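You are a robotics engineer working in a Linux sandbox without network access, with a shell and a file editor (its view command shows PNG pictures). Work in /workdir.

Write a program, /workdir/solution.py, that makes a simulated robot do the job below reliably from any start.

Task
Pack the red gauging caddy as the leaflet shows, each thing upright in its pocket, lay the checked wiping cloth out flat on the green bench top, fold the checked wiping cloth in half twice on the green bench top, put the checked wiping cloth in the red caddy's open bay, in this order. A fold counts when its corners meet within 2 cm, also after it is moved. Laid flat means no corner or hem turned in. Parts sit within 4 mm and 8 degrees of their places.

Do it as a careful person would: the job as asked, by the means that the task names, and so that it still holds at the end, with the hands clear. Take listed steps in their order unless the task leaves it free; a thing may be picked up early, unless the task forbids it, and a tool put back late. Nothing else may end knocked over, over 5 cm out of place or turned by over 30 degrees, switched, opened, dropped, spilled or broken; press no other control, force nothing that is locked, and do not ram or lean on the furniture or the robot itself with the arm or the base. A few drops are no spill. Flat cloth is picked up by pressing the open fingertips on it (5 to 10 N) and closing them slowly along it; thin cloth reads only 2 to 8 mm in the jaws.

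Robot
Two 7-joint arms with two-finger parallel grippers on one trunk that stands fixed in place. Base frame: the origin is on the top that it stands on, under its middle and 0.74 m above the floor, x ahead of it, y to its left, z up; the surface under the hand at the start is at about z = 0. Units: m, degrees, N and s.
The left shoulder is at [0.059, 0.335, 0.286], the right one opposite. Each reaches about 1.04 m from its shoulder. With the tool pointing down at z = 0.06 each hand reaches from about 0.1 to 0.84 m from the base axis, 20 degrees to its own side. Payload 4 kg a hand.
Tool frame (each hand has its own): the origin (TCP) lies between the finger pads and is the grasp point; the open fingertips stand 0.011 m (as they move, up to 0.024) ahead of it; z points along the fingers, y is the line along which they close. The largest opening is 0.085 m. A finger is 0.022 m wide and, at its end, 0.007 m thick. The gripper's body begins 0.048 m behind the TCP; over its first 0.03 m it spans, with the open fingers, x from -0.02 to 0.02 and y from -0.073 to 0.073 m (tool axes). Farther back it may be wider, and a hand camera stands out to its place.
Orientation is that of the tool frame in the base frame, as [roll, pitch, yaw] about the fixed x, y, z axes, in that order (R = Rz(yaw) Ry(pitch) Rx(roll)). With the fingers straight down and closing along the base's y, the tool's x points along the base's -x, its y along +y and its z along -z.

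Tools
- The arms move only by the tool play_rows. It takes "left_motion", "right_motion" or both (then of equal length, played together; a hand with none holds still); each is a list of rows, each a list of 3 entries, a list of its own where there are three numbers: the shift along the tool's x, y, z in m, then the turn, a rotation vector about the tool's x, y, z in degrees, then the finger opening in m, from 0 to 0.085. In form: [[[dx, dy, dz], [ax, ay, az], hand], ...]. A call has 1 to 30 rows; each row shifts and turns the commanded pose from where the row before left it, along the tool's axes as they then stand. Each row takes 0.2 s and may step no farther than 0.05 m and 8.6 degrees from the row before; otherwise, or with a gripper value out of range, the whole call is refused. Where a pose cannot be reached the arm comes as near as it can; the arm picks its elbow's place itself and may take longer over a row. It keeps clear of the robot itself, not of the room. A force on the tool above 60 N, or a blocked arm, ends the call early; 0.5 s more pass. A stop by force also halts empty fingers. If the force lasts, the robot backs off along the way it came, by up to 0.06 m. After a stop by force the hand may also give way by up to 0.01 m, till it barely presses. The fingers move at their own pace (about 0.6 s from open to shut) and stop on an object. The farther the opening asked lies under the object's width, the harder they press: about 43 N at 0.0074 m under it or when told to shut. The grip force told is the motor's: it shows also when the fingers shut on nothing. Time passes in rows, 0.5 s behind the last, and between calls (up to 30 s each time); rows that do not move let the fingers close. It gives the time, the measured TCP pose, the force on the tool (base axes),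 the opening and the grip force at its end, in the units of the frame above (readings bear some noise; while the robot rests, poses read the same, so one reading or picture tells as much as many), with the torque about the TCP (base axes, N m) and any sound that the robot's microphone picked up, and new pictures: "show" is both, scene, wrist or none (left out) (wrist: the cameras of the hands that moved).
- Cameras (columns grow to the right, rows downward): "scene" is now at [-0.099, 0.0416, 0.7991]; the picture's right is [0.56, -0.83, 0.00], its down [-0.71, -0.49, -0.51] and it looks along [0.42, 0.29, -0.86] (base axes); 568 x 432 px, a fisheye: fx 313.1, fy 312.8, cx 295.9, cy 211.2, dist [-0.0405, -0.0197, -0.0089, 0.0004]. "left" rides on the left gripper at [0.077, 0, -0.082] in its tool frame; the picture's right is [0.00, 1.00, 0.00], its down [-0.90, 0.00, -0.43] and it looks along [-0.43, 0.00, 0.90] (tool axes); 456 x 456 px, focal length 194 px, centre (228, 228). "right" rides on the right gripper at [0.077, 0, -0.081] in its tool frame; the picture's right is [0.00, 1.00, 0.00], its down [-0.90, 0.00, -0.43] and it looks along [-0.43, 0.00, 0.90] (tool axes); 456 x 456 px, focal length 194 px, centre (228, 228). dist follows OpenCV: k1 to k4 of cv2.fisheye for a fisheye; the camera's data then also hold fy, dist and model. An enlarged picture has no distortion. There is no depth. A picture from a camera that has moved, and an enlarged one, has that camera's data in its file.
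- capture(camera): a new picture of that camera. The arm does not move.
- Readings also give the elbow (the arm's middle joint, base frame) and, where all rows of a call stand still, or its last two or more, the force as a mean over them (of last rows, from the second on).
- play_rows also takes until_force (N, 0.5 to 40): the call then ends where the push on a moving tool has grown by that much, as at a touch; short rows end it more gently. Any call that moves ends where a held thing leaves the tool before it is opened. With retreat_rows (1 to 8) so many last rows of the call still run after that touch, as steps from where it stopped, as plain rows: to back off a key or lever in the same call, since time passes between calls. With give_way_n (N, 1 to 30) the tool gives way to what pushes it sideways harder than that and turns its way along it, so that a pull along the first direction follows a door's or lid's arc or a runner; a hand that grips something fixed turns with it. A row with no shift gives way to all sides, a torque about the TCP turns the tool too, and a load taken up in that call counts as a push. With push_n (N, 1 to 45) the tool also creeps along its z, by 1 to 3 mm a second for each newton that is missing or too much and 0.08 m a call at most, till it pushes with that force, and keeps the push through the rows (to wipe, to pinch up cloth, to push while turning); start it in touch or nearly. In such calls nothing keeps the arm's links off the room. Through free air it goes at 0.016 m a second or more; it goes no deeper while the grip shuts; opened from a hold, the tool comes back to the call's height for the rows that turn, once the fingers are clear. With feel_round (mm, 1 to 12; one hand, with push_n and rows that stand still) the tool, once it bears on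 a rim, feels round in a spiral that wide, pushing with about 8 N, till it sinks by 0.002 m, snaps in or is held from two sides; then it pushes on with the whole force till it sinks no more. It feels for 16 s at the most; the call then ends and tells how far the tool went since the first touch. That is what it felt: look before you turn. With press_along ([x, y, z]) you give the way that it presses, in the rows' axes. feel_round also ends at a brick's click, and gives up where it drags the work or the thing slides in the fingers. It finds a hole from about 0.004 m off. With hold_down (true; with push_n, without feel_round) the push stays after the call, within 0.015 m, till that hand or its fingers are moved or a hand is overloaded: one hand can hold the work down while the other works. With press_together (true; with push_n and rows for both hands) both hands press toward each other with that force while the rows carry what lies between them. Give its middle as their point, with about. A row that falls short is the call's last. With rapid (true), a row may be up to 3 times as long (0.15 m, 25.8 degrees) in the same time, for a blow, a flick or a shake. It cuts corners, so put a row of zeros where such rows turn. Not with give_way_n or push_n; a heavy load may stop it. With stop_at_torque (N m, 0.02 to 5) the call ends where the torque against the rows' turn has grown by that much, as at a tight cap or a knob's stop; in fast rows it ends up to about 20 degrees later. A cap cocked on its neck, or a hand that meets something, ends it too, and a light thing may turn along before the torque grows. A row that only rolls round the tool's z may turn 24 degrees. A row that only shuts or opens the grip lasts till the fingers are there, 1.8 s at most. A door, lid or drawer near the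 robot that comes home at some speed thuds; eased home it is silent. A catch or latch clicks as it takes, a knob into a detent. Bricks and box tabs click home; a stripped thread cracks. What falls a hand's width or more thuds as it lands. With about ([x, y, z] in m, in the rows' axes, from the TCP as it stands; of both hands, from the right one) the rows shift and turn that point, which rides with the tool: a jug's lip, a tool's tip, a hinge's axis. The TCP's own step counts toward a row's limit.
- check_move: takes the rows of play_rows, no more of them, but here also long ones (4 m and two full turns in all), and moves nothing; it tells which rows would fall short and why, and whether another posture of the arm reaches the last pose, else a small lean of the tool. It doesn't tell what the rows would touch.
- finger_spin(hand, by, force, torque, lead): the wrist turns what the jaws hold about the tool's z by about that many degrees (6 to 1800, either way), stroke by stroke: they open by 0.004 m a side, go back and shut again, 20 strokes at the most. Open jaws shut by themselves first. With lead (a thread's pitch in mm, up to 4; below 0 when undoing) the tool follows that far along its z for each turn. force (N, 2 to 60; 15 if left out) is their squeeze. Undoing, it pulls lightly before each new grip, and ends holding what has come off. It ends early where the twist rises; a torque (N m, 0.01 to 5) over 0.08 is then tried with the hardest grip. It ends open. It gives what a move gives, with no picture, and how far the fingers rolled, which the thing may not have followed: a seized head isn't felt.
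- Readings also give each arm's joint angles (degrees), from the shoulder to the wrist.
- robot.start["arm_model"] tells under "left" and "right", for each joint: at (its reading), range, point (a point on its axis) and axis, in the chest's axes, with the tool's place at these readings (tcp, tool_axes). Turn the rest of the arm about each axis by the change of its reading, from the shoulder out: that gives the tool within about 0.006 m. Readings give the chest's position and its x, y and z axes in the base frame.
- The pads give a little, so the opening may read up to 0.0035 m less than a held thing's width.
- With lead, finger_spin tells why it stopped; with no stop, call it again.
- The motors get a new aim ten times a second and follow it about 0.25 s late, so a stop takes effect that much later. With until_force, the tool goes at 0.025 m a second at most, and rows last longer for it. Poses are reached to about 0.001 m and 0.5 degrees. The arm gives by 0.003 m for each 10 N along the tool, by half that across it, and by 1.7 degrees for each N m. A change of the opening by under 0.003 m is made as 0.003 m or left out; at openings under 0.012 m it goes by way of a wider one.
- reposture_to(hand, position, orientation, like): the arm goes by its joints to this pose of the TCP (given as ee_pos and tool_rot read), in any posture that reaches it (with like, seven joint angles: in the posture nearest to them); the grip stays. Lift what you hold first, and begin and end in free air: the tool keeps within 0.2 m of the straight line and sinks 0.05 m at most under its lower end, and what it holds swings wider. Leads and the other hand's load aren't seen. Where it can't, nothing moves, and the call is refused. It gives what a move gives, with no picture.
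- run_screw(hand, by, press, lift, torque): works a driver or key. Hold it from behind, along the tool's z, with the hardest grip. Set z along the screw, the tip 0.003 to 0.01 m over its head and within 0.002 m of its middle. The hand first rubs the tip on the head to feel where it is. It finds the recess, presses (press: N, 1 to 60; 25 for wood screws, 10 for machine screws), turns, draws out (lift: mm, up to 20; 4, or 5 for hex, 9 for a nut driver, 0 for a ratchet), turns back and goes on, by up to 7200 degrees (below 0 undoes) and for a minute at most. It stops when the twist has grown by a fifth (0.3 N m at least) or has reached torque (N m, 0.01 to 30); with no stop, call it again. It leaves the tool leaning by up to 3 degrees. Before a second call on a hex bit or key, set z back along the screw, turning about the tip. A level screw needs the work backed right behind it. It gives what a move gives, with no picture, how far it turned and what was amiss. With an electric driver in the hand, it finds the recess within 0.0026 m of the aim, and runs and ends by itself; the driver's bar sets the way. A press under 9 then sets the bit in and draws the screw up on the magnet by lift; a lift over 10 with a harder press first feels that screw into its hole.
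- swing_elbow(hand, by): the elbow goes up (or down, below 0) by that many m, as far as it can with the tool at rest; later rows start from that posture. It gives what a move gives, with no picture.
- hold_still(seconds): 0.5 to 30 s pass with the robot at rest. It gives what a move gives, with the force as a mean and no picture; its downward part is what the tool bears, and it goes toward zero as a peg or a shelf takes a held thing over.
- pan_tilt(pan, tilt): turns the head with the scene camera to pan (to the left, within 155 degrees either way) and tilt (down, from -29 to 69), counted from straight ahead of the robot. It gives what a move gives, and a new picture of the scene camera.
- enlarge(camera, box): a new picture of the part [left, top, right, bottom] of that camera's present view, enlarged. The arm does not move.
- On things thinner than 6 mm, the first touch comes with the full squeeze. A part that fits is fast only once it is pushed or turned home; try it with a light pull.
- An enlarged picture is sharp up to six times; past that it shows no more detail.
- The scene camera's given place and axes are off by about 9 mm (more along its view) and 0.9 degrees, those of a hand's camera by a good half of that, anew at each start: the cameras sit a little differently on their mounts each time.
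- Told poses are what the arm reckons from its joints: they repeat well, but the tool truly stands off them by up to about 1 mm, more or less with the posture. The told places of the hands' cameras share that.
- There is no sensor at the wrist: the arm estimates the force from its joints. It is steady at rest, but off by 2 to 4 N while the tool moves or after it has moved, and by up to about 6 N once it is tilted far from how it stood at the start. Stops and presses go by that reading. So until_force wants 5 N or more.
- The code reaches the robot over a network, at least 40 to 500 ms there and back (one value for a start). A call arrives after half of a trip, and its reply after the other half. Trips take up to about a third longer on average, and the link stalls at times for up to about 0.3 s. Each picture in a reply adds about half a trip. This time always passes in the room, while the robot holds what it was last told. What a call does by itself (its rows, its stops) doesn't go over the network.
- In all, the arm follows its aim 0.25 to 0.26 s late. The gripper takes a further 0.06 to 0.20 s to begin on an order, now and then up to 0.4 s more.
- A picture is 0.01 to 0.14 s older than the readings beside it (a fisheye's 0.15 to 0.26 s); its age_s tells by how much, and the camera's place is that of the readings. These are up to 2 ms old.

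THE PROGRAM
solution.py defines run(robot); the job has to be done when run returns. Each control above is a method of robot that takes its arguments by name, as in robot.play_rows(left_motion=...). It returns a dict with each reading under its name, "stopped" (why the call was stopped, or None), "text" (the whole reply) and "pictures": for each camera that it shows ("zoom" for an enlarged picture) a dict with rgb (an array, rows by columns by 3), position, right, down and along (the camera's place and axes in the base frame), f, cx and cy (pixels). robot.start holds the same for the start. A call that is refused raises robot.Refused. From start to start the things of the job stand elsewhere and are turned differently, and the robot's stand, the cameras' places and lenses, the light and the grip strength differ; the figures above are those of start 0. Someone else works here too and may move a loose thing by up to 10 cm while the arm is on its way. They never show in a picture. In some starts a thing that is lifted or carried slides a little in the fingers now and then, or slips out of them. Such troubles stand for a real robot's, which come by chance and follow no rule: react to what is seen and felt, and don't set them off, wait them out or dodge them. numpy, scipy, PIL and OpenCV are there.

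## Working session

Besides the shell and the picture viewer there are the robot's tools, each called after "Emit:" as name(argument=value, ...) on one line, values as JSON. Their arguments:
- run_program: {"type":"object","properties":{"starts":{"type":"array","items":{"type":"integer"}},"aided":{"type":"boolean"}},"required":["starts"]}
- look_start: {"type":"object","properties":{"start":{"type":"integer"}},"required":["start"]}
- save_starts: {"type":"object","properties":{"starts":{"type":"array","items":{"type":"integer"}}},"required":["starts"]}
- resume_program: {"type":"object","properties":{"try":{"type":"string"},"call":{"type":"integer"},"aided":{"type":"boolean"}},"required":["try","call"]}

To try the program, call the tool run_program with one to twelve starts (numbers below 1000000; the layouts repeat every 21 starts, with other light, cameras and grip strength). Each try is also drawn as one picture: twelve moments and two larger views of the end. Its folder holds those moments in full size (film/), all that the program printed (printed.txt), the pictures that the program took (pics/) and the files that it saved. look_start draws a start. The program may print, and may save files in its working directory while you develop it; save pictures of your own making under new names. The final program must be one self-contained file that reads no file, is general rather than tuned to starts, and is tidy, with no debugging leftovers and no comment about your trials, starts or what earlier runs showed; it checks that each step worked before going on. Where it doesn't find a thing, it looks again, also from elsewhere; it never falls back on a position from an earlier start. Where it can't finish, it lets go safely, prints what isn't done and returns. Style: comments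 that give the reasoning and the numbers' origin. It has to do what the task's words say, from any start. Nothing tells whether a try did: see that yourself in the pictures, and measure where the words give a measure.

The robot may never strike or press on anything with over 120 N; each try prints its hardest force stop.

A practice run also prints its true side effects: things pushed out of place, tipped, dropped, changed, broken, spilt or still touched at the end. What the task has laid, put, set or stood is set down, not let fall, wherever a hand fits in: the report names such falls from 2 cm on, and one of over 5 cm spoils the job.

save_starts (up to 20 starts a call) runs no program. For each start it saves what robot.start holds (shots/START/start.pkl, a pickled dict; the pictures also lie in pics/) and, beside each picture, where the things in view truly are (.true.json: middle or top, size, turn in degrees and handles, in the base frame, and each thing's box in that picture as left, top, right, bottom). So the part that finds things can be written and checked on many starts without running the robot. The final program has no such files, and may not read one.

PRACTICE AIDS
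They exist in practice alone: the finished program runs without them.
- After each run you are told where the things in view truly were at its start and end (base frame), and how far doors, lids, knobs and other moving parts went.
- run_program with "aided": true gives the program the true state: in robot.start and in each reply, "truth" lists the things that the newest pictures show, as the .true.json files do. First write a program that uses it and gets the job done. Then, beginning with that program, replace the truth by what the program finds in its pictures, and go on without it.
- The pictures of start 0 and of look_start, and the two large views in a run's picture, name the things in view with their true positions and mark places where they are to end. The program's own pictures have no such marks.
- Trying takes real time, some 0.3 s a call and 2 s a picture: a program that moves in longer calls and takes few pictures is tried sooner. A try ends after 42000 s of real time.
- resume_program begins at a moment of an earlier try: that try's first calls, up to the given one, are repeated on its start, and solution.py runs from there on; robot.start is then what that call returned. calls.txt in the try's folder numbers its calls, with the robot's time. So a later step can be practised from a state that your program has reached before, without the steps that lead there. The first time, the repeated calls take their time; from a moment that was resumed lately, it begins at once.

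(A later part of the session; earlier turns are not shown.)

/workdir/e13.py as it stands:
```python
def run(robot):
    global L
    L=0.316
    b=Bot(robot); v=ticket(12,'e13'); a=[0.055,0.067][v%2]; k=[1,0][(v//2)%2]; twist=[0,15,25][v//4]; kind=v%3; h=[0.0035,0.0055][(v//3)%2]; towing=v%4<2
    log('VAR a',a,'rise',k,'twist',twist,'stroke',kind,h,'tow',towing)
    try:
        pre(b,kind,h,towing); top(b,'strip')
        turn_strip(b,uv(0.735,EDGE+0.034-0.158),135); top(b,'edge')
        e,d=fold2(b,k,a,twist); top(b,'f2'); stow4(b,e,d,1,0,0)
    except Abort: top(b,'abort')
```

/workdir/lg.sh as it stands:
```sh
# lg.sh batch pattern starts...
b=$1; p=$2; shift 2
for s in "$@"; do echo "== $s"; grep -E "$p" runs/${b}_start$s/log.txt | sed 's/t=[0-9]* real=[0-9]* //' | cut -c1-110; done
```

```bash
cd /workdir; bash lg.sh 021 "^VAR |TURNED|STROKE|TOW|FLAT|^M1|^F2 +max|^BAY +max|STOP|SHORT |ABORT" 0 1 4 5 6 7 8 9 10 11 12 13 | cut -c1-85
```

```text
== 0
VAR a 0.055 rise 0 twist 0 stroke 2 0.0035 tow False
TURNED 15 -> 21
STROKE 2 0.0035 D 170 -> err 90 z 48 open 0.94 moved 77
STROKE 2 0.0035 D 90 -> err 28 z -40 open 0.95 moved 16
left SHORT at [0.4597 0.9431 0.0623] err [ 0.0001 -0.0027 -0.0077] q [-56.4, 82.1, 25
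left SHORT at [0.4638 0.9427 0.0545] err [ 0.0005 -0.0047 -0.0155] q [-55.9, 82.8, 40
left SHORT at [0.4696 0.9366 0.0907] err [-0.0002  0.2428 -0.1793] q [-55.2, 79.8, 45
FLAT m 859,155,0 th 5 short 13,4,0,9 z -39,1,6,1 0.96 0.012
FLAT m 791,91,0 th 5 short -2,6,-4,5 z 1,1,6,1 1.0 0.01
right SHORT at [0.3993 0.46   0.1553] err [ 0.0119 -0.0347  0.0502] q [58.1, 66.5, -4
right SHORT at [0.3995 0.4599 0.1549] err [ 0.0051 -0.0432  0.1218] q [58.0, 66.5, -4
ABORT right pinch
== 1
VAR a 0.055 rise 0 twist 25 stroke 1 0.0055 tow False
TURNED 24 -> 21
STROKE 1 0.0055 D 172 -> err 76 z 46 open 0.96 moved 70
STROKE 1 0.0055 D 76 -> err 6 z -10 open 0.99 moved 0
FLAT m 831,136,0 th 9 short 4,2,2,5 z -10,1,13,1 0.99 0.013
FLAT m 791,95,0 th 8 short 3,2,0,4 z 1,1,13,1 0.99 0.013
M1 2-1:8,-5,12 3-0:10,-3,3 0.52 0.017
F2     max 13 | 0,0,6 4,-6,5 3,-10,4 -7,-3,1 | open 0.27 top 30
BAY    max 53 | 0,0,27 6,-8,17 10,-8,11 -8,41,5 | open 0.27 top 33
== 4
VAR a 0.055 rise 1 twist 15 stroke 1 0.0055 tow True
TURNED 22 -> 21
STROKE 1 0.0055 D 170 -> err 77 z 45 open 0.96 moved 72
STROKE 1 0.0055 D 77 -> err 20 z -32 open 0.97 moved 0
TOW 1 d13 445 d02 422 0.97
FLAT m 817,148,0 th 11 short 22,-6,6,7 z -45,1,9,1 0.97 0.009
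FLAT m 786,110,0 th 12 short 0,0,-2,3 z 1,1,9,1 1.0 0.009
M1 2-1:5,-6,10 3-0:6,-7,3 0.52 0.018
F2     max 11 | 0,0,5 -1,-2,3 -4,-4,3 -10,3,1 | open 0.27 top 28
BAY    max 59 | 0,0,13 1,1,7 0,10,5 -24,54,5 | open 0.25 top 33
== 5
VAR a 0.067 rise 1 twist 25 stroke 0 0.0055 tow True
TURNED 34 -> 21
STROKE 0 0.0055 D 171 -> err 9 z 1 open 0.98 moved 20
TOW 1 d13 446 d02 442 1.0
FLAT m 776,103,0 th 12 short 4,-2,0,3 z 1,1,10,1 1.0 0.01
M1 2-1:6,-12,10 3-0:21,-11,2 0.54 0.019
F2     max 17 | 0,0,15 -3,-4,8 12,-9,7 6,4,1 | open 0.27 top 28
BAY    max 76 | 0,0,14 12,2,8 14,44,5 -3,75,5 | open 0.24 top 45
== 6
VAR a 0.067 rise 1 twist 15 stroke 2 0.0055 tow True
TURNED 8 -> 21
STROKE 2 0.0055 D 171 -> err 77 z 46 open 0.96 moved 70
STROKE 2 0.0055 D 77 -> err 14 z -25 open 0.98 moved 0
TOW 1 d13 446 d02 426 0.97
FLAT m 814,151,0 th 9 short 19,-5,5,6 z -43,1,10,1 0.97 0.01
FLAT m 786,105,0 th 11 short 1,0,-1,2 z 4,1,10,1 1.0 0.01
M1 2-1:13,-6,8 3-0:10,-7,3 0.53 0.018
F2     max 17 | 0,0,8 6,-5,3 2,-6,3 -9,1,1 | open 0.28 top 26
BAY    max 48 | 0,0,15 11,-5,6 16,-3,5 -1,42,5 | open 0.27 top 27
== 7
VAR a 0.055 rise 1 twist 0 stroke 0 0.0035 tow True
TURNED 12 -> 22
STROKE 0 0.0035 D 169 -> err 139 z 3 open 0.92 moved 100
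STROKE 0 0.0035 D 139 -> err 53 z -9 open 0.87 moved 16
TOW 1 d13 421 d02 376 0.75
FLAT m 847,190,0 th 14 short 64,7,35,21 z -133,-51,10,1 0.75 0.01
FLAT m 785,146,0 th 14 short 22,-3,5,6 z -50,1,10,1 0.98 0.01
FLAT m 784,116,0 th 15 short -1,2,-4,2 z -3,1,10,1 1.0 0.01
M1 2-1:8,-8,11 3-0:7,-8,3 0.53 0.016
F2     max 15 | 0,0,5 2,-4,3 -4,-6,3 -11,3,1 | open 0.27 top 27
BAY    max 10 | 0,0,10 1,-4,8 -3,-8,7 -8,-1,5 | open 0.27 top 36
== 8
VAR a 0.055 rise 0 twist 15 stroke 0 0.0035 tow False
TURNED 26 -> 19
STROKE 0 0.0035 D 168 -> err 145 z 2 open 0.91 moved 97
left SHORT at [0.4832 0.9316 0.027 ] err [-0.0012 -0.0014 -0.043 ] q [-55.3, 85.8, -2
STROKE 0 0.0035 D 145 -> err 70 z -22 open 0.84 moved 41
left SHORT at [0.4799 0.9315 0.0507] err [-0.0023 -0.0058 -0.0193] q [-55.4, 83.7, -2
left SHORT at [0.4801 0.9328 0.0246] err [-0.0048 -0.01   -0.0454] q [-55.3, 85.4, -1
left SHORT at [0.4768 0.9349 0.0292] err [-0.0042 -0.0082 -0.0408] q [-55.8, 84.7, -6
left SHORT at [0.4763 0.9302 0.0906] err [ 0.0109  0.1901 -0.1794] q [-55.3, 80.2, 0.
TOW 1 d13 394 d02 364 0.75
FLAT m 859,186,0 th 4 short 54,52,36,12 z -66,-90,13,2 0.75 0.02
FLAT m 808,120,0 th -1 short -2,2,-2,4 z 1,1,13,1 1.0 0.013
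FLAT m 786,81,0 th 4 short -1,2,-3,4 z 1,1,13,1 1.0 0.013
M1 2-1:14,-7,12 3-0:8,-8,3 0.53 0.017
F2     max 16 | 0,0,7 1,-5,3 1,-10,2 -11,0,1 | open 0.28 top 26
BAY    max 17 | 0,0,10 6,-8,9 10,-13,8 1,1,5 | open 0.27 top 36
== 9
VAR a 0.067 rise 1 twist 0 stroke 1 0.0035 tow True
TURNED 18 -> 22
STROKE 1 0.0035 D 170 -> err 86 z 47 open 0.95 moved 76
STROKE 1 0.0035 D 86 -> err 5 z -5 open 0.98 moved 0
TOW 1 d13 445 d02 436 0.99
FLAT m 820,143,0 th 8 short 9,-3,4,5 z -22,1,14,1 0.99 0.014
FLAT m 787,97,0 th 8 short 2,0,1,4 z 1,1,14,1 0.99 0.014
M1 2-1:6,-5,12 3-0:8,-5,3 0.52 0.018
F2     max 11 | 0,0,6 3,-3,3 0,-4,3 -6,4,1 | open 0.28 top 28
BAY    max 85 | 0,0,12 2,-6,7 -1,-8,6 -18,76,5 | open 0.25 top 41
== 10
VAR a 0.067 rise 0 twist 0 stroke 0 0.0055 tow False
TURNED 14 -> 19
STROKE 0 0.0055 D 172 -> err 117 z 8 open 0.93 moved 83
STROKE 0 0.0055 D 117 -> err 14 z 18 open 0.98 moved 10
FLAT m 853,155,0 th 7 short 7,7,0,3 z 18,1,12,1 0.98 0.018
FLAT m 791,92,0 th 6 short 2,4,-2,5 z 13,1,12,1 0.99 0.013
M1 2-1:10,-6,11 3-0:5,-7,3 0.52 0.017
F2     max 16 | 0,0,8 2,-2,4 1,0,3 -10,8,1 | open 0.27 top 28
BAY    max 65 | 0,0,9 6,-6,6 11,-2,6 -19,53,5 | open 0.26 top 39
== 11
VAR a 0.067 rise 0 twist 25 stroke 2 0.0055 tow False
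TURNED 15 -> 22
STROKE 2 0.0055 D 170 -> err 75 z 45 open 0.96 moved 70
STROKE 2 0.0055 D 75 -> err 12 z -23 open 0.99 moved 0
FLAT m 833,138,0 th 11 short 7,2,2,4 z -23,1,9,1 0.99 0.009
FLAT m 789,102,0 th 10 short 1,3,-2,3 z 1,1,7,1 0.99 0.007
M1 2-1:9,-8,6 3-0:5,-5,3 0.52 0.017
F2     max 16 | 0,0,7 1,-4,4 -4,-6,3 -13,2,1 | open 0.28 top 28
BAY    max 86 | 0,0,11 1,-6,9 -1,-5,7 -42,68,5 | open 0.26 top 36
== 12
VAR a 0.055 rise 1 twist 25 stroke 2 0.0035 tow True
TURNED 8 -> 20
STROKE 2 0.0035 D 172 -> err 82 z 45 open 0.96 moved 80
STROKE 2 0.0035 D 82 -> err 15 z -24 open 0.98 moved 0
TOW 1 d13 446 d02 425 0.97
FLAT m 823,151,0 th 10 short 19,-5,6,6 z -42,1,12,1 0.97 0.012
FLAT m 788,104,0 th 11 short 2,0,0,4 z 3,1,12,1 1.0 0.012
M1 2-1:8,-3,11 3-0:7,-5,3 0.52 0.017
F2     max 12 | 0,0,6 2,-5,4 -1,-4,3 -8,0,1 | open 0.26 top 29
BAY    max 83 | 0,0,10 4,-5,7 6,-4,6 -37,67,5 | open 0.26 top 35
== 13
VAR a 0.067 rise 0 twist 15 stroke 1 0.0035 tow False
TURNED 1 -> 21
STROKE 1 0.0035 D 171 -> err 16 z 32 open 0.98 moved 72
FLAT m 835,143,0 th 9 short 12,1,3,5 z -27,1,10,1 0.98 0.011
FLAT m 790,99,0 th 9 short 2,3,-2,4 z 1,1,10,1 0.99 0.01
M1 2-1:10,-8,11 3-0:7,-3,3 0.52 0.017
F2     max 16 | 0,0,5 5,-4,3 1,-4,2 -8,6,1 | open 0.28 top 28
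BAY    max 13 | 0,0,10 5,-5,8 4,-8,7 -3,3,5 | open 0.26 top 34
```

```bash
cd /workdir; ls; wc -l lib*.py e13.py
```

```text
e1.py
e10.py
e11.py
e12.py
e13.py
e2.py
e3.py
e4.py
e5.py
e6.py
e7.py
e8.py
e9.py
kin.py
lg.sh
lib0.py
lib1.py
lib2.py
lib3.py
lib4.py
lib5.py
lib6.py
mk.py
mm.py
mont.py
pics
plan.py
runs
shots
solution.py
spyl.py
start0
  131 lib0.py
  109 lib1.py
   78 lib2.py
   77 lib3.py
   44 lib4.py
   63 lib5.py
  153 lib6.py
   10 e13.py
  665 total
```

```bash
cd /workdir; cat lib0.py lib1.py
```

```text
import numpy as np, time
from scipy.spatial.transform import Rotation as Rot
np.set_printoptions(precision=4,suppress=True,linewidth=200)
LOG=open('log.txt','w')
def log(*a): print(*a,file=LOG,flush=True)
Z=np.array([0,0,1.]); BM=np.array([[1,1,0],[-1,1,0],[0,0,2**.5]])/2**.5
U,V=BM[0],BM[1]
BASE={'left':np.array([0.06,0.33,0]),'right':np.array([0.06,-0.33,0])}
def unit(v): v=np.array(v,float); return v/np.linalg.norm(v)
def flat(v): return np.array([v[0],v[1],0.0])
def az(d): return np.degrees(np.arctan2(d[1],d[0]))
def dirn(a): return np.array([np.cos(np.radians(a)),np.sin(np.radians(a)),0])
def Rm(rpy): return Rot.from_euler('xyz',rpy,degrees=True).as_matrix()
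def tip(w): return .024-.057*(.995-np.sqrt(1-(-.1+w/.114)**2))
def ori(psi,lean=(0,0,0)):
    """lean: horizontal vector, degrees, toward which the body leans"""
    return Rot.from_rotvec(np.cross(Z,lean),degrees=True).as_matrix()@Rot.from_euler('z',psi,degrees=True).as_matrix()@np.diag([-1.,1,-1])
def split(R):
    up=-R[:,2]; ax=np.cross(Z,up); s=np.linalg.norm(ax); ang=np.degrees(np.arctan2(s,up[2]))
    lean=flat(up)/max(s,1e-9)*ang
    R0=Rot.from_rotvec(-np.cross(Z,lean),degrees=True).as_matrix()@R
    return az(-R0[:,0]),lean
def rel(h,p,psi): return (psi-az(p-BASE[h]))%360
class Bot:
    def __init__(s,robot): s.r=robot; s.last=robot.start; s.g={'left':0.085,'right':0.085}; s.t0=time.time()
    def pose(s,h): return np.array(s.last[h+'_ee_pos']),Rm(s.last[h+'_tool_rot'])
    def rows(s,h,way,step=0.045,turn=8.3):
        p,R=s.pose(h); out=[]
        for q,Q,g in way:
            q=np.array(q,float); Q=R if Q is None else Q; g=s.g[h] if g is None else g; s.g[h]=g
            (a,la),(b,lb)=split(R),split(Q)
            da=rel(h,q,b)-rel(h,p,a)+(az(q-BASE[h])-az(p-BASE[h])+180)%360-180
            n=max(1,int(np.ceil(max(np.linalg.norm(q-p)/step,1.03*np.hypot(da,np.linalg.norm(lb-la))/turn))))
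            for i in range(1,n+1):
                N=ori(a+da*i/n,la+(lb-la)*i/n)
                out.append([(R.T@(q-p)/n).tolist(),Rot.from_matrix(R.T@N).as_rotvec(degrees=True).tolist(),float(g)]); R=N
            p=q
        return out
    def go(s,h,way,step=0.045,turn=8.3,**k):
        rows=s.rows(h,way,step,turn)
        for i in range(0,len(rows),30):
            kk=dict(k)
            if i+30<len(rows): kk.pop('show',None)
            s.last=s.r.play_rows(**{h+'_motion':rows[i:i+30]},**kk)
            if s.last['stopped']: (k.get('until_force') or log('STOP',s.last['stopped'])); break
        p,R=s.pose(h)
        if not k.get('until_force') and np.linalg.norm(p-way[-1][0])>0.008: log(h,'SHORT at',p,'err',np.round(p-way[-1][0],4),'q',s.last[h+'_joint angles'])
        return s.last
def cloth(r):
    for t in r.get('truth',[]):
        if 'cloth' in t['name']: return t
def corners(r): return np.array(cloth(r)['own_corners'])
def head(p,d,near=180,h='left'):
    """heading with the closing line along d; near: wished heading relative to the azimuth"""
    c=[az(d)-90,az(d)+90]
    return min(c,key=lambda a:abs(rel(h,p,a)-near))
def say(b,tag):
    t=cloth(b.last); C=np.array(t['own_corners'])@BM.T
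    log('%-7s t=%.0f real=%.0f w=%.1f'%(tag,b.last['t'],time.time()-b.t0,b.last['left_grip_width']*1000),' '.join('%d,%d,%d'%tuple(c) for c in np.round(C*1000)),t['lies_open'],t['top_z'])
def shot(b,box=(128,170,328,370)): b.r.enlarge(camera='left',box=list(box))
def pinch(b,p,R,w=0.03,n=6,st=0.004,z0=0.06,pics=False):
    p=flat(p); ax=R[:,2]
    b.go('left',[(p-ax*(z0+0.02),R,w),(p-ax*(tip(w)+0.007),R,w)])
    b.go('left',[(p-ax*(tip(w)-0.006),R,w)],until_force=5.0)
    z=b.pose('left')[0][2]
    if pics: shot(b)
    ws=list(np.arange(w-st,0.011,-st))+[0]
    r=b.last=b.r.play_rows(left_motion=[[[0,0,0],[0,0,0],w]]*3+[[[0,0,0],[0,0,0],float(x)] for x in ws],push_n=n)
    b.g['left']=0
    if pics: shot(b)
    log('  pinch w %.3f n %d st %.3f touch %.4f end z %.4f F %.1f -> %.1f mm'%(w,n,st,z-tip(w),r['left_ee_pos'][2],r['left_ft_force'][2],r['left_grip_width']*1000),r['stopped'] or '')
    return r['left_grip_width']>0.001
def over(b,c=(0.56,0.62)):
    p=np.array([c[0],c[1],0.27])
    b.go('left',[(p,ori(-45),0.085)])
    b.r.enlarge(camera='left',box=[78,0,378,300]); say(b,'look'); return corners(b.last)
def carry(b,p,q,h,R0,R1,zend=0.006,n=8,w=0.03):
    way=[]
    for i in range(1,n+1):
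        a=np.pi*i/n; s=(1-np.cos(a))/2
        R=R0@Rot.from_rotvec(Rot.from_matrix(R0.T@R1).as_rotvec()*i/n).as_matrix()
        way.append((flat(p+(q-p)*s)+Z*(h*np.sin(a)+zend*s+0.002)-R[:,2]*0.024,R,None))
    b.go('left',way[:n//2],step=0.025); say(b,'mid')
    b.go('left',way[n//2:],step=0.025); say(b,'end')
    e=way[-1][0]
    b.go('left',[(e,R1,w),(e-R1[:,2]*0.06,R1,w)],step=0.02); say(b,'let go')
def flap(b,k):
    C=corners(b.last); m=flat(C[1]+C[3])/2; h=flat(C[3]-C[1])/2; n=np.array([-h[1],h[0],0])
    goal={0:m+n,2:m-n}[k]
    d=unit(flat(goal-C[k])); bis=unit(m-goal); bi=bis-2*(bis@d)*d
    return flat(C[k]),bi,goal,bis,d
def reach_lean(p,extra=0.0):
    """lean toward the base that keeps the wrist within 0.70 m"""
    d=flat(p-BASE['left']); r=np.linalg.norm(d)
    return -d/r*np.degrees(np.arcsin(np.clip((r-0.69+extra)/0.31,0,0.6)))
def stroke(b,p,d,L=0.12,h=0.005):
    R=ori(head(p,d,200)); h+=0.024
    b.go('left',[(p+Z*0.07,R,0),(p+Z*h,R,0)]); b.go('left',[(p+Z*h+d*L,R,0),(p+Z*0.07+d*(L+0.01),R,0)],step=0.015); say(b,'stroke')
def open_flaps(b):
    for i in range(3):
        c,bi,goal,bis,d=flap(b,0); L=np.linalg.norm(goal-c)
        if L<0.04: break
        stroke(b,c+bi*0.02+d*max(0,L/2-0.065),d)
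    for a,c2,th,w in[(12,14,90,32),(14,14,45,36),(12,12,0,30),(8,18,90,30),(12,12,90,30)]:
        C=corners(b.last); c=flat(C[2]); e1=unit(flat(C[1]-C[2])); e2=np.cross(Z,e1)
        _,bi,goal,bis,dd=flap(b,2)
        p=c+e1*a/1000+e2*c2/1000; d=e1*np.cos(np.radians(th))+e2*np.sin(np.radians(th))
        R=ori(head(p,d,200)); pinch(b,p,R,w/1000,6,0.009,z0=0.04); C1=corners(b.last)
        b.go('left',[(p+Z*0.075+dd*0.015,R,0)],step=0.02); C2=corners(b.last); shot(b,(60,60,396,396))
        mv=np.linalg.norm(C2[3]-C1[3])
        log('TRY',(a,c2,th,w),'lifted w %.1f corner z %.0f; c3 moved %.0f'%(b.last['left_grip_width']*1000,C2[2,2]*1000,mv*1000))
        if C2[2,2]>0.02 and mv<0.006:
            q=goal+bis*0.012
            b.go('left',[((p+q)/2+Z*0.085,R,0),(q-dd*0.04+Z*0.06,R,0),(q+Z*0.034,R,0)],step=0.02); say(b,'end')
            b.go('left',[(q+Z*0.034,R,0.04),(q+Z*0.08,R,0.04)],step=0.02); say(b,'let go'); return
        b.go('left',[(p+Z*0.03,R,0),(p+Z*0.03,R,0.04),(p+Z*0.06,R,0.04)],step=0.02)
def gaps(b,tag):
    C=corners(b.last); log(tag,'gaps',{(i,j):int(np.linalg.norm(C[i]-C[j])*1000) for i in range(4) for j in range(i) if np.linalg.norm(C[i]-C[j])<0.15})
def arc(b,p,q,h,psi,l1=None,n=8,step=0.025,zend=0.008,rapid=False,w=0.03):
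    way=[]
    for i in range(1,n+1):
        a=np.pi*i/n; s=(1-np.cos(a))/2; t=flat(p+(q-p)*s)
        R=ori(psi,reach_lean(t)+(0 if l1 is None else l1*s))
        way.append((t+Z*(h*np.sin(a)**0.7+zend*s+0.002)-R[:,2]*0.024,R,None))
    if rapid: b.go('left',way,step=0.15,turn=25,rapid=True)
    else:
        b.go('left',way[:n//2],step=step); say(b,'mid'); shot(b,(0,0,456,456))
        b.go('left',way[n//2:],step=step)
    say(b,'end'); shot(b,(0,0,456,456))
    e,R1,_=way[-1]
    b.go('left',[(e,R1,w),(e-R1[:,2]*0.06,R1,w)],step=0.02); say(b,'let go')
import json
L=0.312
def uv(u,v,z=0.0): return U*u+V*v+Z*z
def rotz(v,a): return Rot.from_euler('z',a,degrees=True).apply(v)
def wrap(a): return (a+180)%360-180
def mm(x): return ','.join('%d'%round(k*1000) for k in x)
def watch(b):
    p=uv(0.33,-0.10,0.26)
    b.go('right',[(p,ori(az(p-BASE['right'])-28),0.085)]); b.cam=b.r.capture(camera='right')['pictures']['right']
def spy(b,p,r=45):
    c=b.cam; d=p-np.array(c['position']); z=d@c['along']; x=c['cx']+c['f']*(d@c['right'])/z; y=c['cy']+c['f']*(d@c['down'])/z
    x=np.clip(x,r,456-r); y=np.clip(y,r,456-r)
    b.r.enlarge(camera='right',box=[int(x-r),int(y-r),int(x+r),int(y+r)])
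def square(C,use=(0,1,2,3)):
    """centre and heading of the best square; corner k lies at heading th+45+90k"""
    P=np.array([flat(C[k]) for k in use]); Q=np.array([dirn(45+90*k)*L/2**.5 for k in use])
    p,q=P-P.mean(0),Q-Q.mean(0); th=np.degrees(np.arctan2(np.cross(q,p)[:,2].sum(),(q*p).sum()))
    return P.mean(0)-rotz(Q.mean(0),th),th
def sq(m,th): return np.array([m+dirn(th+45+90*k)*L/2**.5 for k in range(4)])
def touch(b,p,R,w,z0=0.03):
    p=flat(p)
    b.go('left',[(p+Z*(z0+0.03),R,w),(p+Z*(tip(w)+0.008),R,w)])
    b.go('left',[(p+Z*(tip(w)-0.006),R,w)],until_force=5.0)
    return b.pose('left')[0][2]-tip(w)
def slide(b,p,d,q,turn,w=0.085):
    psi=head(p,d,180-turn/2); touch(b,p,ori(psi),w); z=b.pose('left')[0][2]
    b.go('left',[(flat(q)+Z*z,ori(psi+turn),w)],step=0.008,turn=3)
    b.go('left',[(flat(q)+Z*0.07,ori(psi+turn),w)])
def grab(b,p,n,w,turn=0,force=6):
    psi=head(p,n,180-turn/2); R=ori(psi); z=touch(b,p,R,w)
    ws=list(np.arange(w-0.009,0.011,-0.009))+[0]
    r=b.last=b.r.play_rows(left_motion=[[[0,0,0],[0,0,0],w]]*2+[[[0,0,0],[0,0,0],float(x)] for x in ws],push_n=force); b.g['left']=0
    log('  grab w %.0f touch %.1f -> %.1f mm'%(w*1000,z*1000,r['left_grip_width']*1000),r['stopped'] or '')
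    return psi,r['left_grip_width']
def swing(b,p,q,h,psi,turn,lean=np.zeros(3),zend=0.008,n=10,step=0.02,first=1):
    way=[]
    for i in range(first,n+1):
        a=np.pi*i/n; s=(1-np.cos(a))/2; R=ori(psi+turn*i/n,lean*i/n)
        way.append((flat(p+(q-p)*s)+Z*(h*np.sin(a)**0.8+zend*s+0.002*(1-s))-R[:,2]*0.024,R,None))
    b.go('left',way,step=step)
def release(b,kind,out):
    p,R=b.pose('left')
    way={0:[(p,R,0.04),(p+Z*0.05,R,0.04)],
         1:[(p,R,0.022),(p,R,0.022),(p+out*0.05+Z*0.01,R,0.022),(p+out*0.06+Z*0.05,R,0.022)],
         2:[(p,R,0.03),(p,R,0.03),(p+out*0.06,R,0.03),(p+out*0.06+Z*0.05,R,0.03)],
         3:[(p,R,0.07),(p,R,0.07),(p+Z*0.05,R,0.07)]}[kind]
    b.go('left',way,step=0.015)
def hems(C,k,T):
    """hem directions of flap corner k: mirror images of the flat ones"""
    d=unit(flat(T[k]-C[k])); es=[unit(T[(k+j)%4]-T[k]) for j in(1,-1)]
    es.sort(key=lambda e:abs(e@d)); return [e-2*(e@d)*d for e in es],es,d
def open_flap(b,k,kind,hf,over_):
    for a,c2,w in[(12,14,32),(12,12,30),(14,16,36),(10,16,32)]:
        C=corners(b.last); T=sq(*square(C,(1,3))); (e,n),(e1,n1),d=hems(C,k,T)
        p=flat(C[k])+e*a/1000+n*c2/1000; turn=wrap(az(e1)-az(e))
        psi,g=grab(b,p,n,w/1000,turn); C1=corners(b.last)
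        b.go('left',[(p+Z*0.07+d*0.012,ori(psi),0)],step=0.02); C2=corners(b.last)
        mv=max(np.linalg.norm(C2[j]-C1[j]) for j in(1,3)); ok=C2[k,2]>0.02 and mv<0.008 and g<0.003
        log('TRY',k,(a,c2,w),'z %.0f mv %.0f turn %.0f'%(C2[k,2]*1000,mv*1000,turn),ok)
        if ok:
            q=T[k]+e1*a/1000+n1*(c2+w/2)/1000+d*over_
            swing(b,p,q,hf*np.linalg.norm(q-p)/2,psi,turn,-n1*30*(kind==1),0.012 if kind==1 else 0.007,first=3); say(b,'end'); spy(b,q)
            release(b,kind,-n1); say(b,'let go'); spy(b,q)
            log('FLAP',k,'kind',kind,'err',mm((corners(b.last)[k]-T[k])@BM.T)); return
        b.go('left',[(p+Z*0.03,None,0),(p+Z*0.03,None,0.04),(p+Z*0.06,None,0.04)],step=0.02)
def tidy(b):
    for i in range(4):
        C=corners(b.last); m,th=square(C); T=sq(m,th)
        short=[L/2**.5-np.linalg.norm(flat(C[k])-m) for k in range(4)]; bad=[short[k]+C[k,2] for k in range(4)]
        log('TIDY m',mm(m@BM.T),'th %.0f'%(th-45),'short',mm(short),'z',mm(C[:,2]))
        k=int(np.argmax(bad))
        if bad[k]<0.010 and cloth(b.last)['lies_open']>0.96: return
        o=unit(T[k]-m); p=flat(C[k])-o*0.012
        if i%2==0:
            R=ori(head(p,o,180)); b.go('left',[(p-o*0.03+Z*0.07,R,0),(p-o*0.03+Z*0.029,R,0),(p+o*0.004+Z*0.029,R,0)],step=0.02); b.go('left',[(p+o*0.004+Z*0.018,R,0)],until_force=5.0)
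            b.go('left',[(p+o*0.004+Z*0.07,R,0)]); say(b,'pressed%d'%k)
        else:
            p=flat(C[k])-o*0.02; R=ori(head(p,o,180)); z=touch(b,p,R,0)
            b.go('left',[(p+o*(0.015+max(short[k],0))+Z*(z+0.024),R,0)],step=0.008); b.go('left',[(b.pose('left')[0]+Z*0.05,R,0)]); say(b,'pulled%d'%k)
        spy(b,flat(C[k]))
def offs(b,tag,pairs,d):
    C=corners(b.last); c=np.cross(Z,d)
    log(tag,' '.join('%d-%d:%s'%(i,j,mm([(C[i]-C[j])@d,(C[i]-C[j])@c,C[i,2]])) for i,j in pairs),cloth(b.last)['lies_open'],cloth(b.last)['top_z'])
def fold1(b,kind,a1,h1,a2,h2):
    C=corners(b.last); d=unit(flat(C[0]+C[1]-C[2]-C[3])); e=unit(flat(C[3]+C[0]-C[2]-C[1])); z=0.012 if kind==1 else 0.008
    p=flat(C[2])+e*0.013+d*0.014; psi,g=grab(b,p,d,0.034)
    q=flat(C[1])+e*0.013-d*a1; swing(b,p,q,h1,psi,0,d*30*(kind==1),z); say(b,'end'); release(b,kind,d); say(b,'let go'); offs(b,'F1a',[(2,1)],d); spy(b,uv(.75,.12),80)
    C=corners(b.last); e0=unit(flat(C[2]-C[3])); n=np.cross(Z,e0)*np.sign(np.cross(Z,e0)@d); turn=wrap(az(-e)-az(e0))
    p=flat(C[3])+e0*0.013+n*0.014; psi,g=grab(b,p,n,0.034,turn)
    q=flat(C[0])-e*0.013-d*a2; swing(b,p,q,h2,psi,turn,d*30*(kind==1),z); say(b,'end'); release(b,kind,d); say(b,'let go'); offs(b,'F1b',[(2,1),(3,0)],d); spy(b,uv(.75,.12),80)
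def fold2(b,kind,a,ins,w,h,aim):
    """far edge (0,3) onto the near one (1,2)"""
    C=corners(b.last); d=unit(flat(C[1]+C[2]-C[0]-C[3])); e=np.cross(Z,d)
    c=flat(C[0]+C[3])/2; p=c+e*a+d*ins; psi,g=grab(b,p,d,w)
    q=flat(C[1]+C[2])/2+e*a-d*aim; swing(b,p,q,h,psi,0,d*30*(kind==1),0.016 if kind==1 else 0.011); say(b,'end'); spy(b,uv(.72,.15),70)
    release(b,kind,d); say(b,'let go'); offs(b,'F2',[(2,1),(3,1),(0,1)],d); spy(b,uv(.72,.15),70)
    return d,e
def stow(b,d,e,ins,w):
    C=corners(b.last); n=unit(e-d); p=flat(C.mean(0))+n*ins
    psi,g=grab(b,p,n,w); bay=uv(0.455,0.146)
    b.go('left',[(p+n*0.04+Z*0.12,None,0),(p+n*0.10+Z*0.22,None,0),(p+n*0.10+Z*0.30,None,0)],step=0.02); say(b,'lifted'); spy(b,p+n*0.1+Z*0.15,90)
    o=unit(U+V); psi=head(bay,o,180); R=ori(psi)
    b.go('left',[(bay-o*0.085+Z*0.30,R,0),(bay-o*0.085+Z*0.23,R,0)],step=0.02); say(b,'over'); b.r.capture(camera='right')
    def at(s,z):
        t=bay+o*s; r=flat(t-BASE['left']); R=ori(psi,unit(r)*np.degrees(np.arcsin(np.clip((0.26-np.linalg.norm(r))/0.31,0,1)))*min(1,(0.23-z)/0.1))
        return (t+Z*z-R[:,2]*0.024,R,0)
    b.go('left',[at(-0.07,0.17),at(-0.02,0.12),at(0.03,0.07),at(0.07,0.035),at(0.082,0.018)],step=0.015); say(b,'down')
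    release(b,0,o); say(b,'let go'); offs(b,'BAY',[(2,1),(3,1),(0,1)],o)
    b.go('left',[(uv(0.55,0.146,0.22),ori(225),0.085)]); b.r.capture(camera='left')
```

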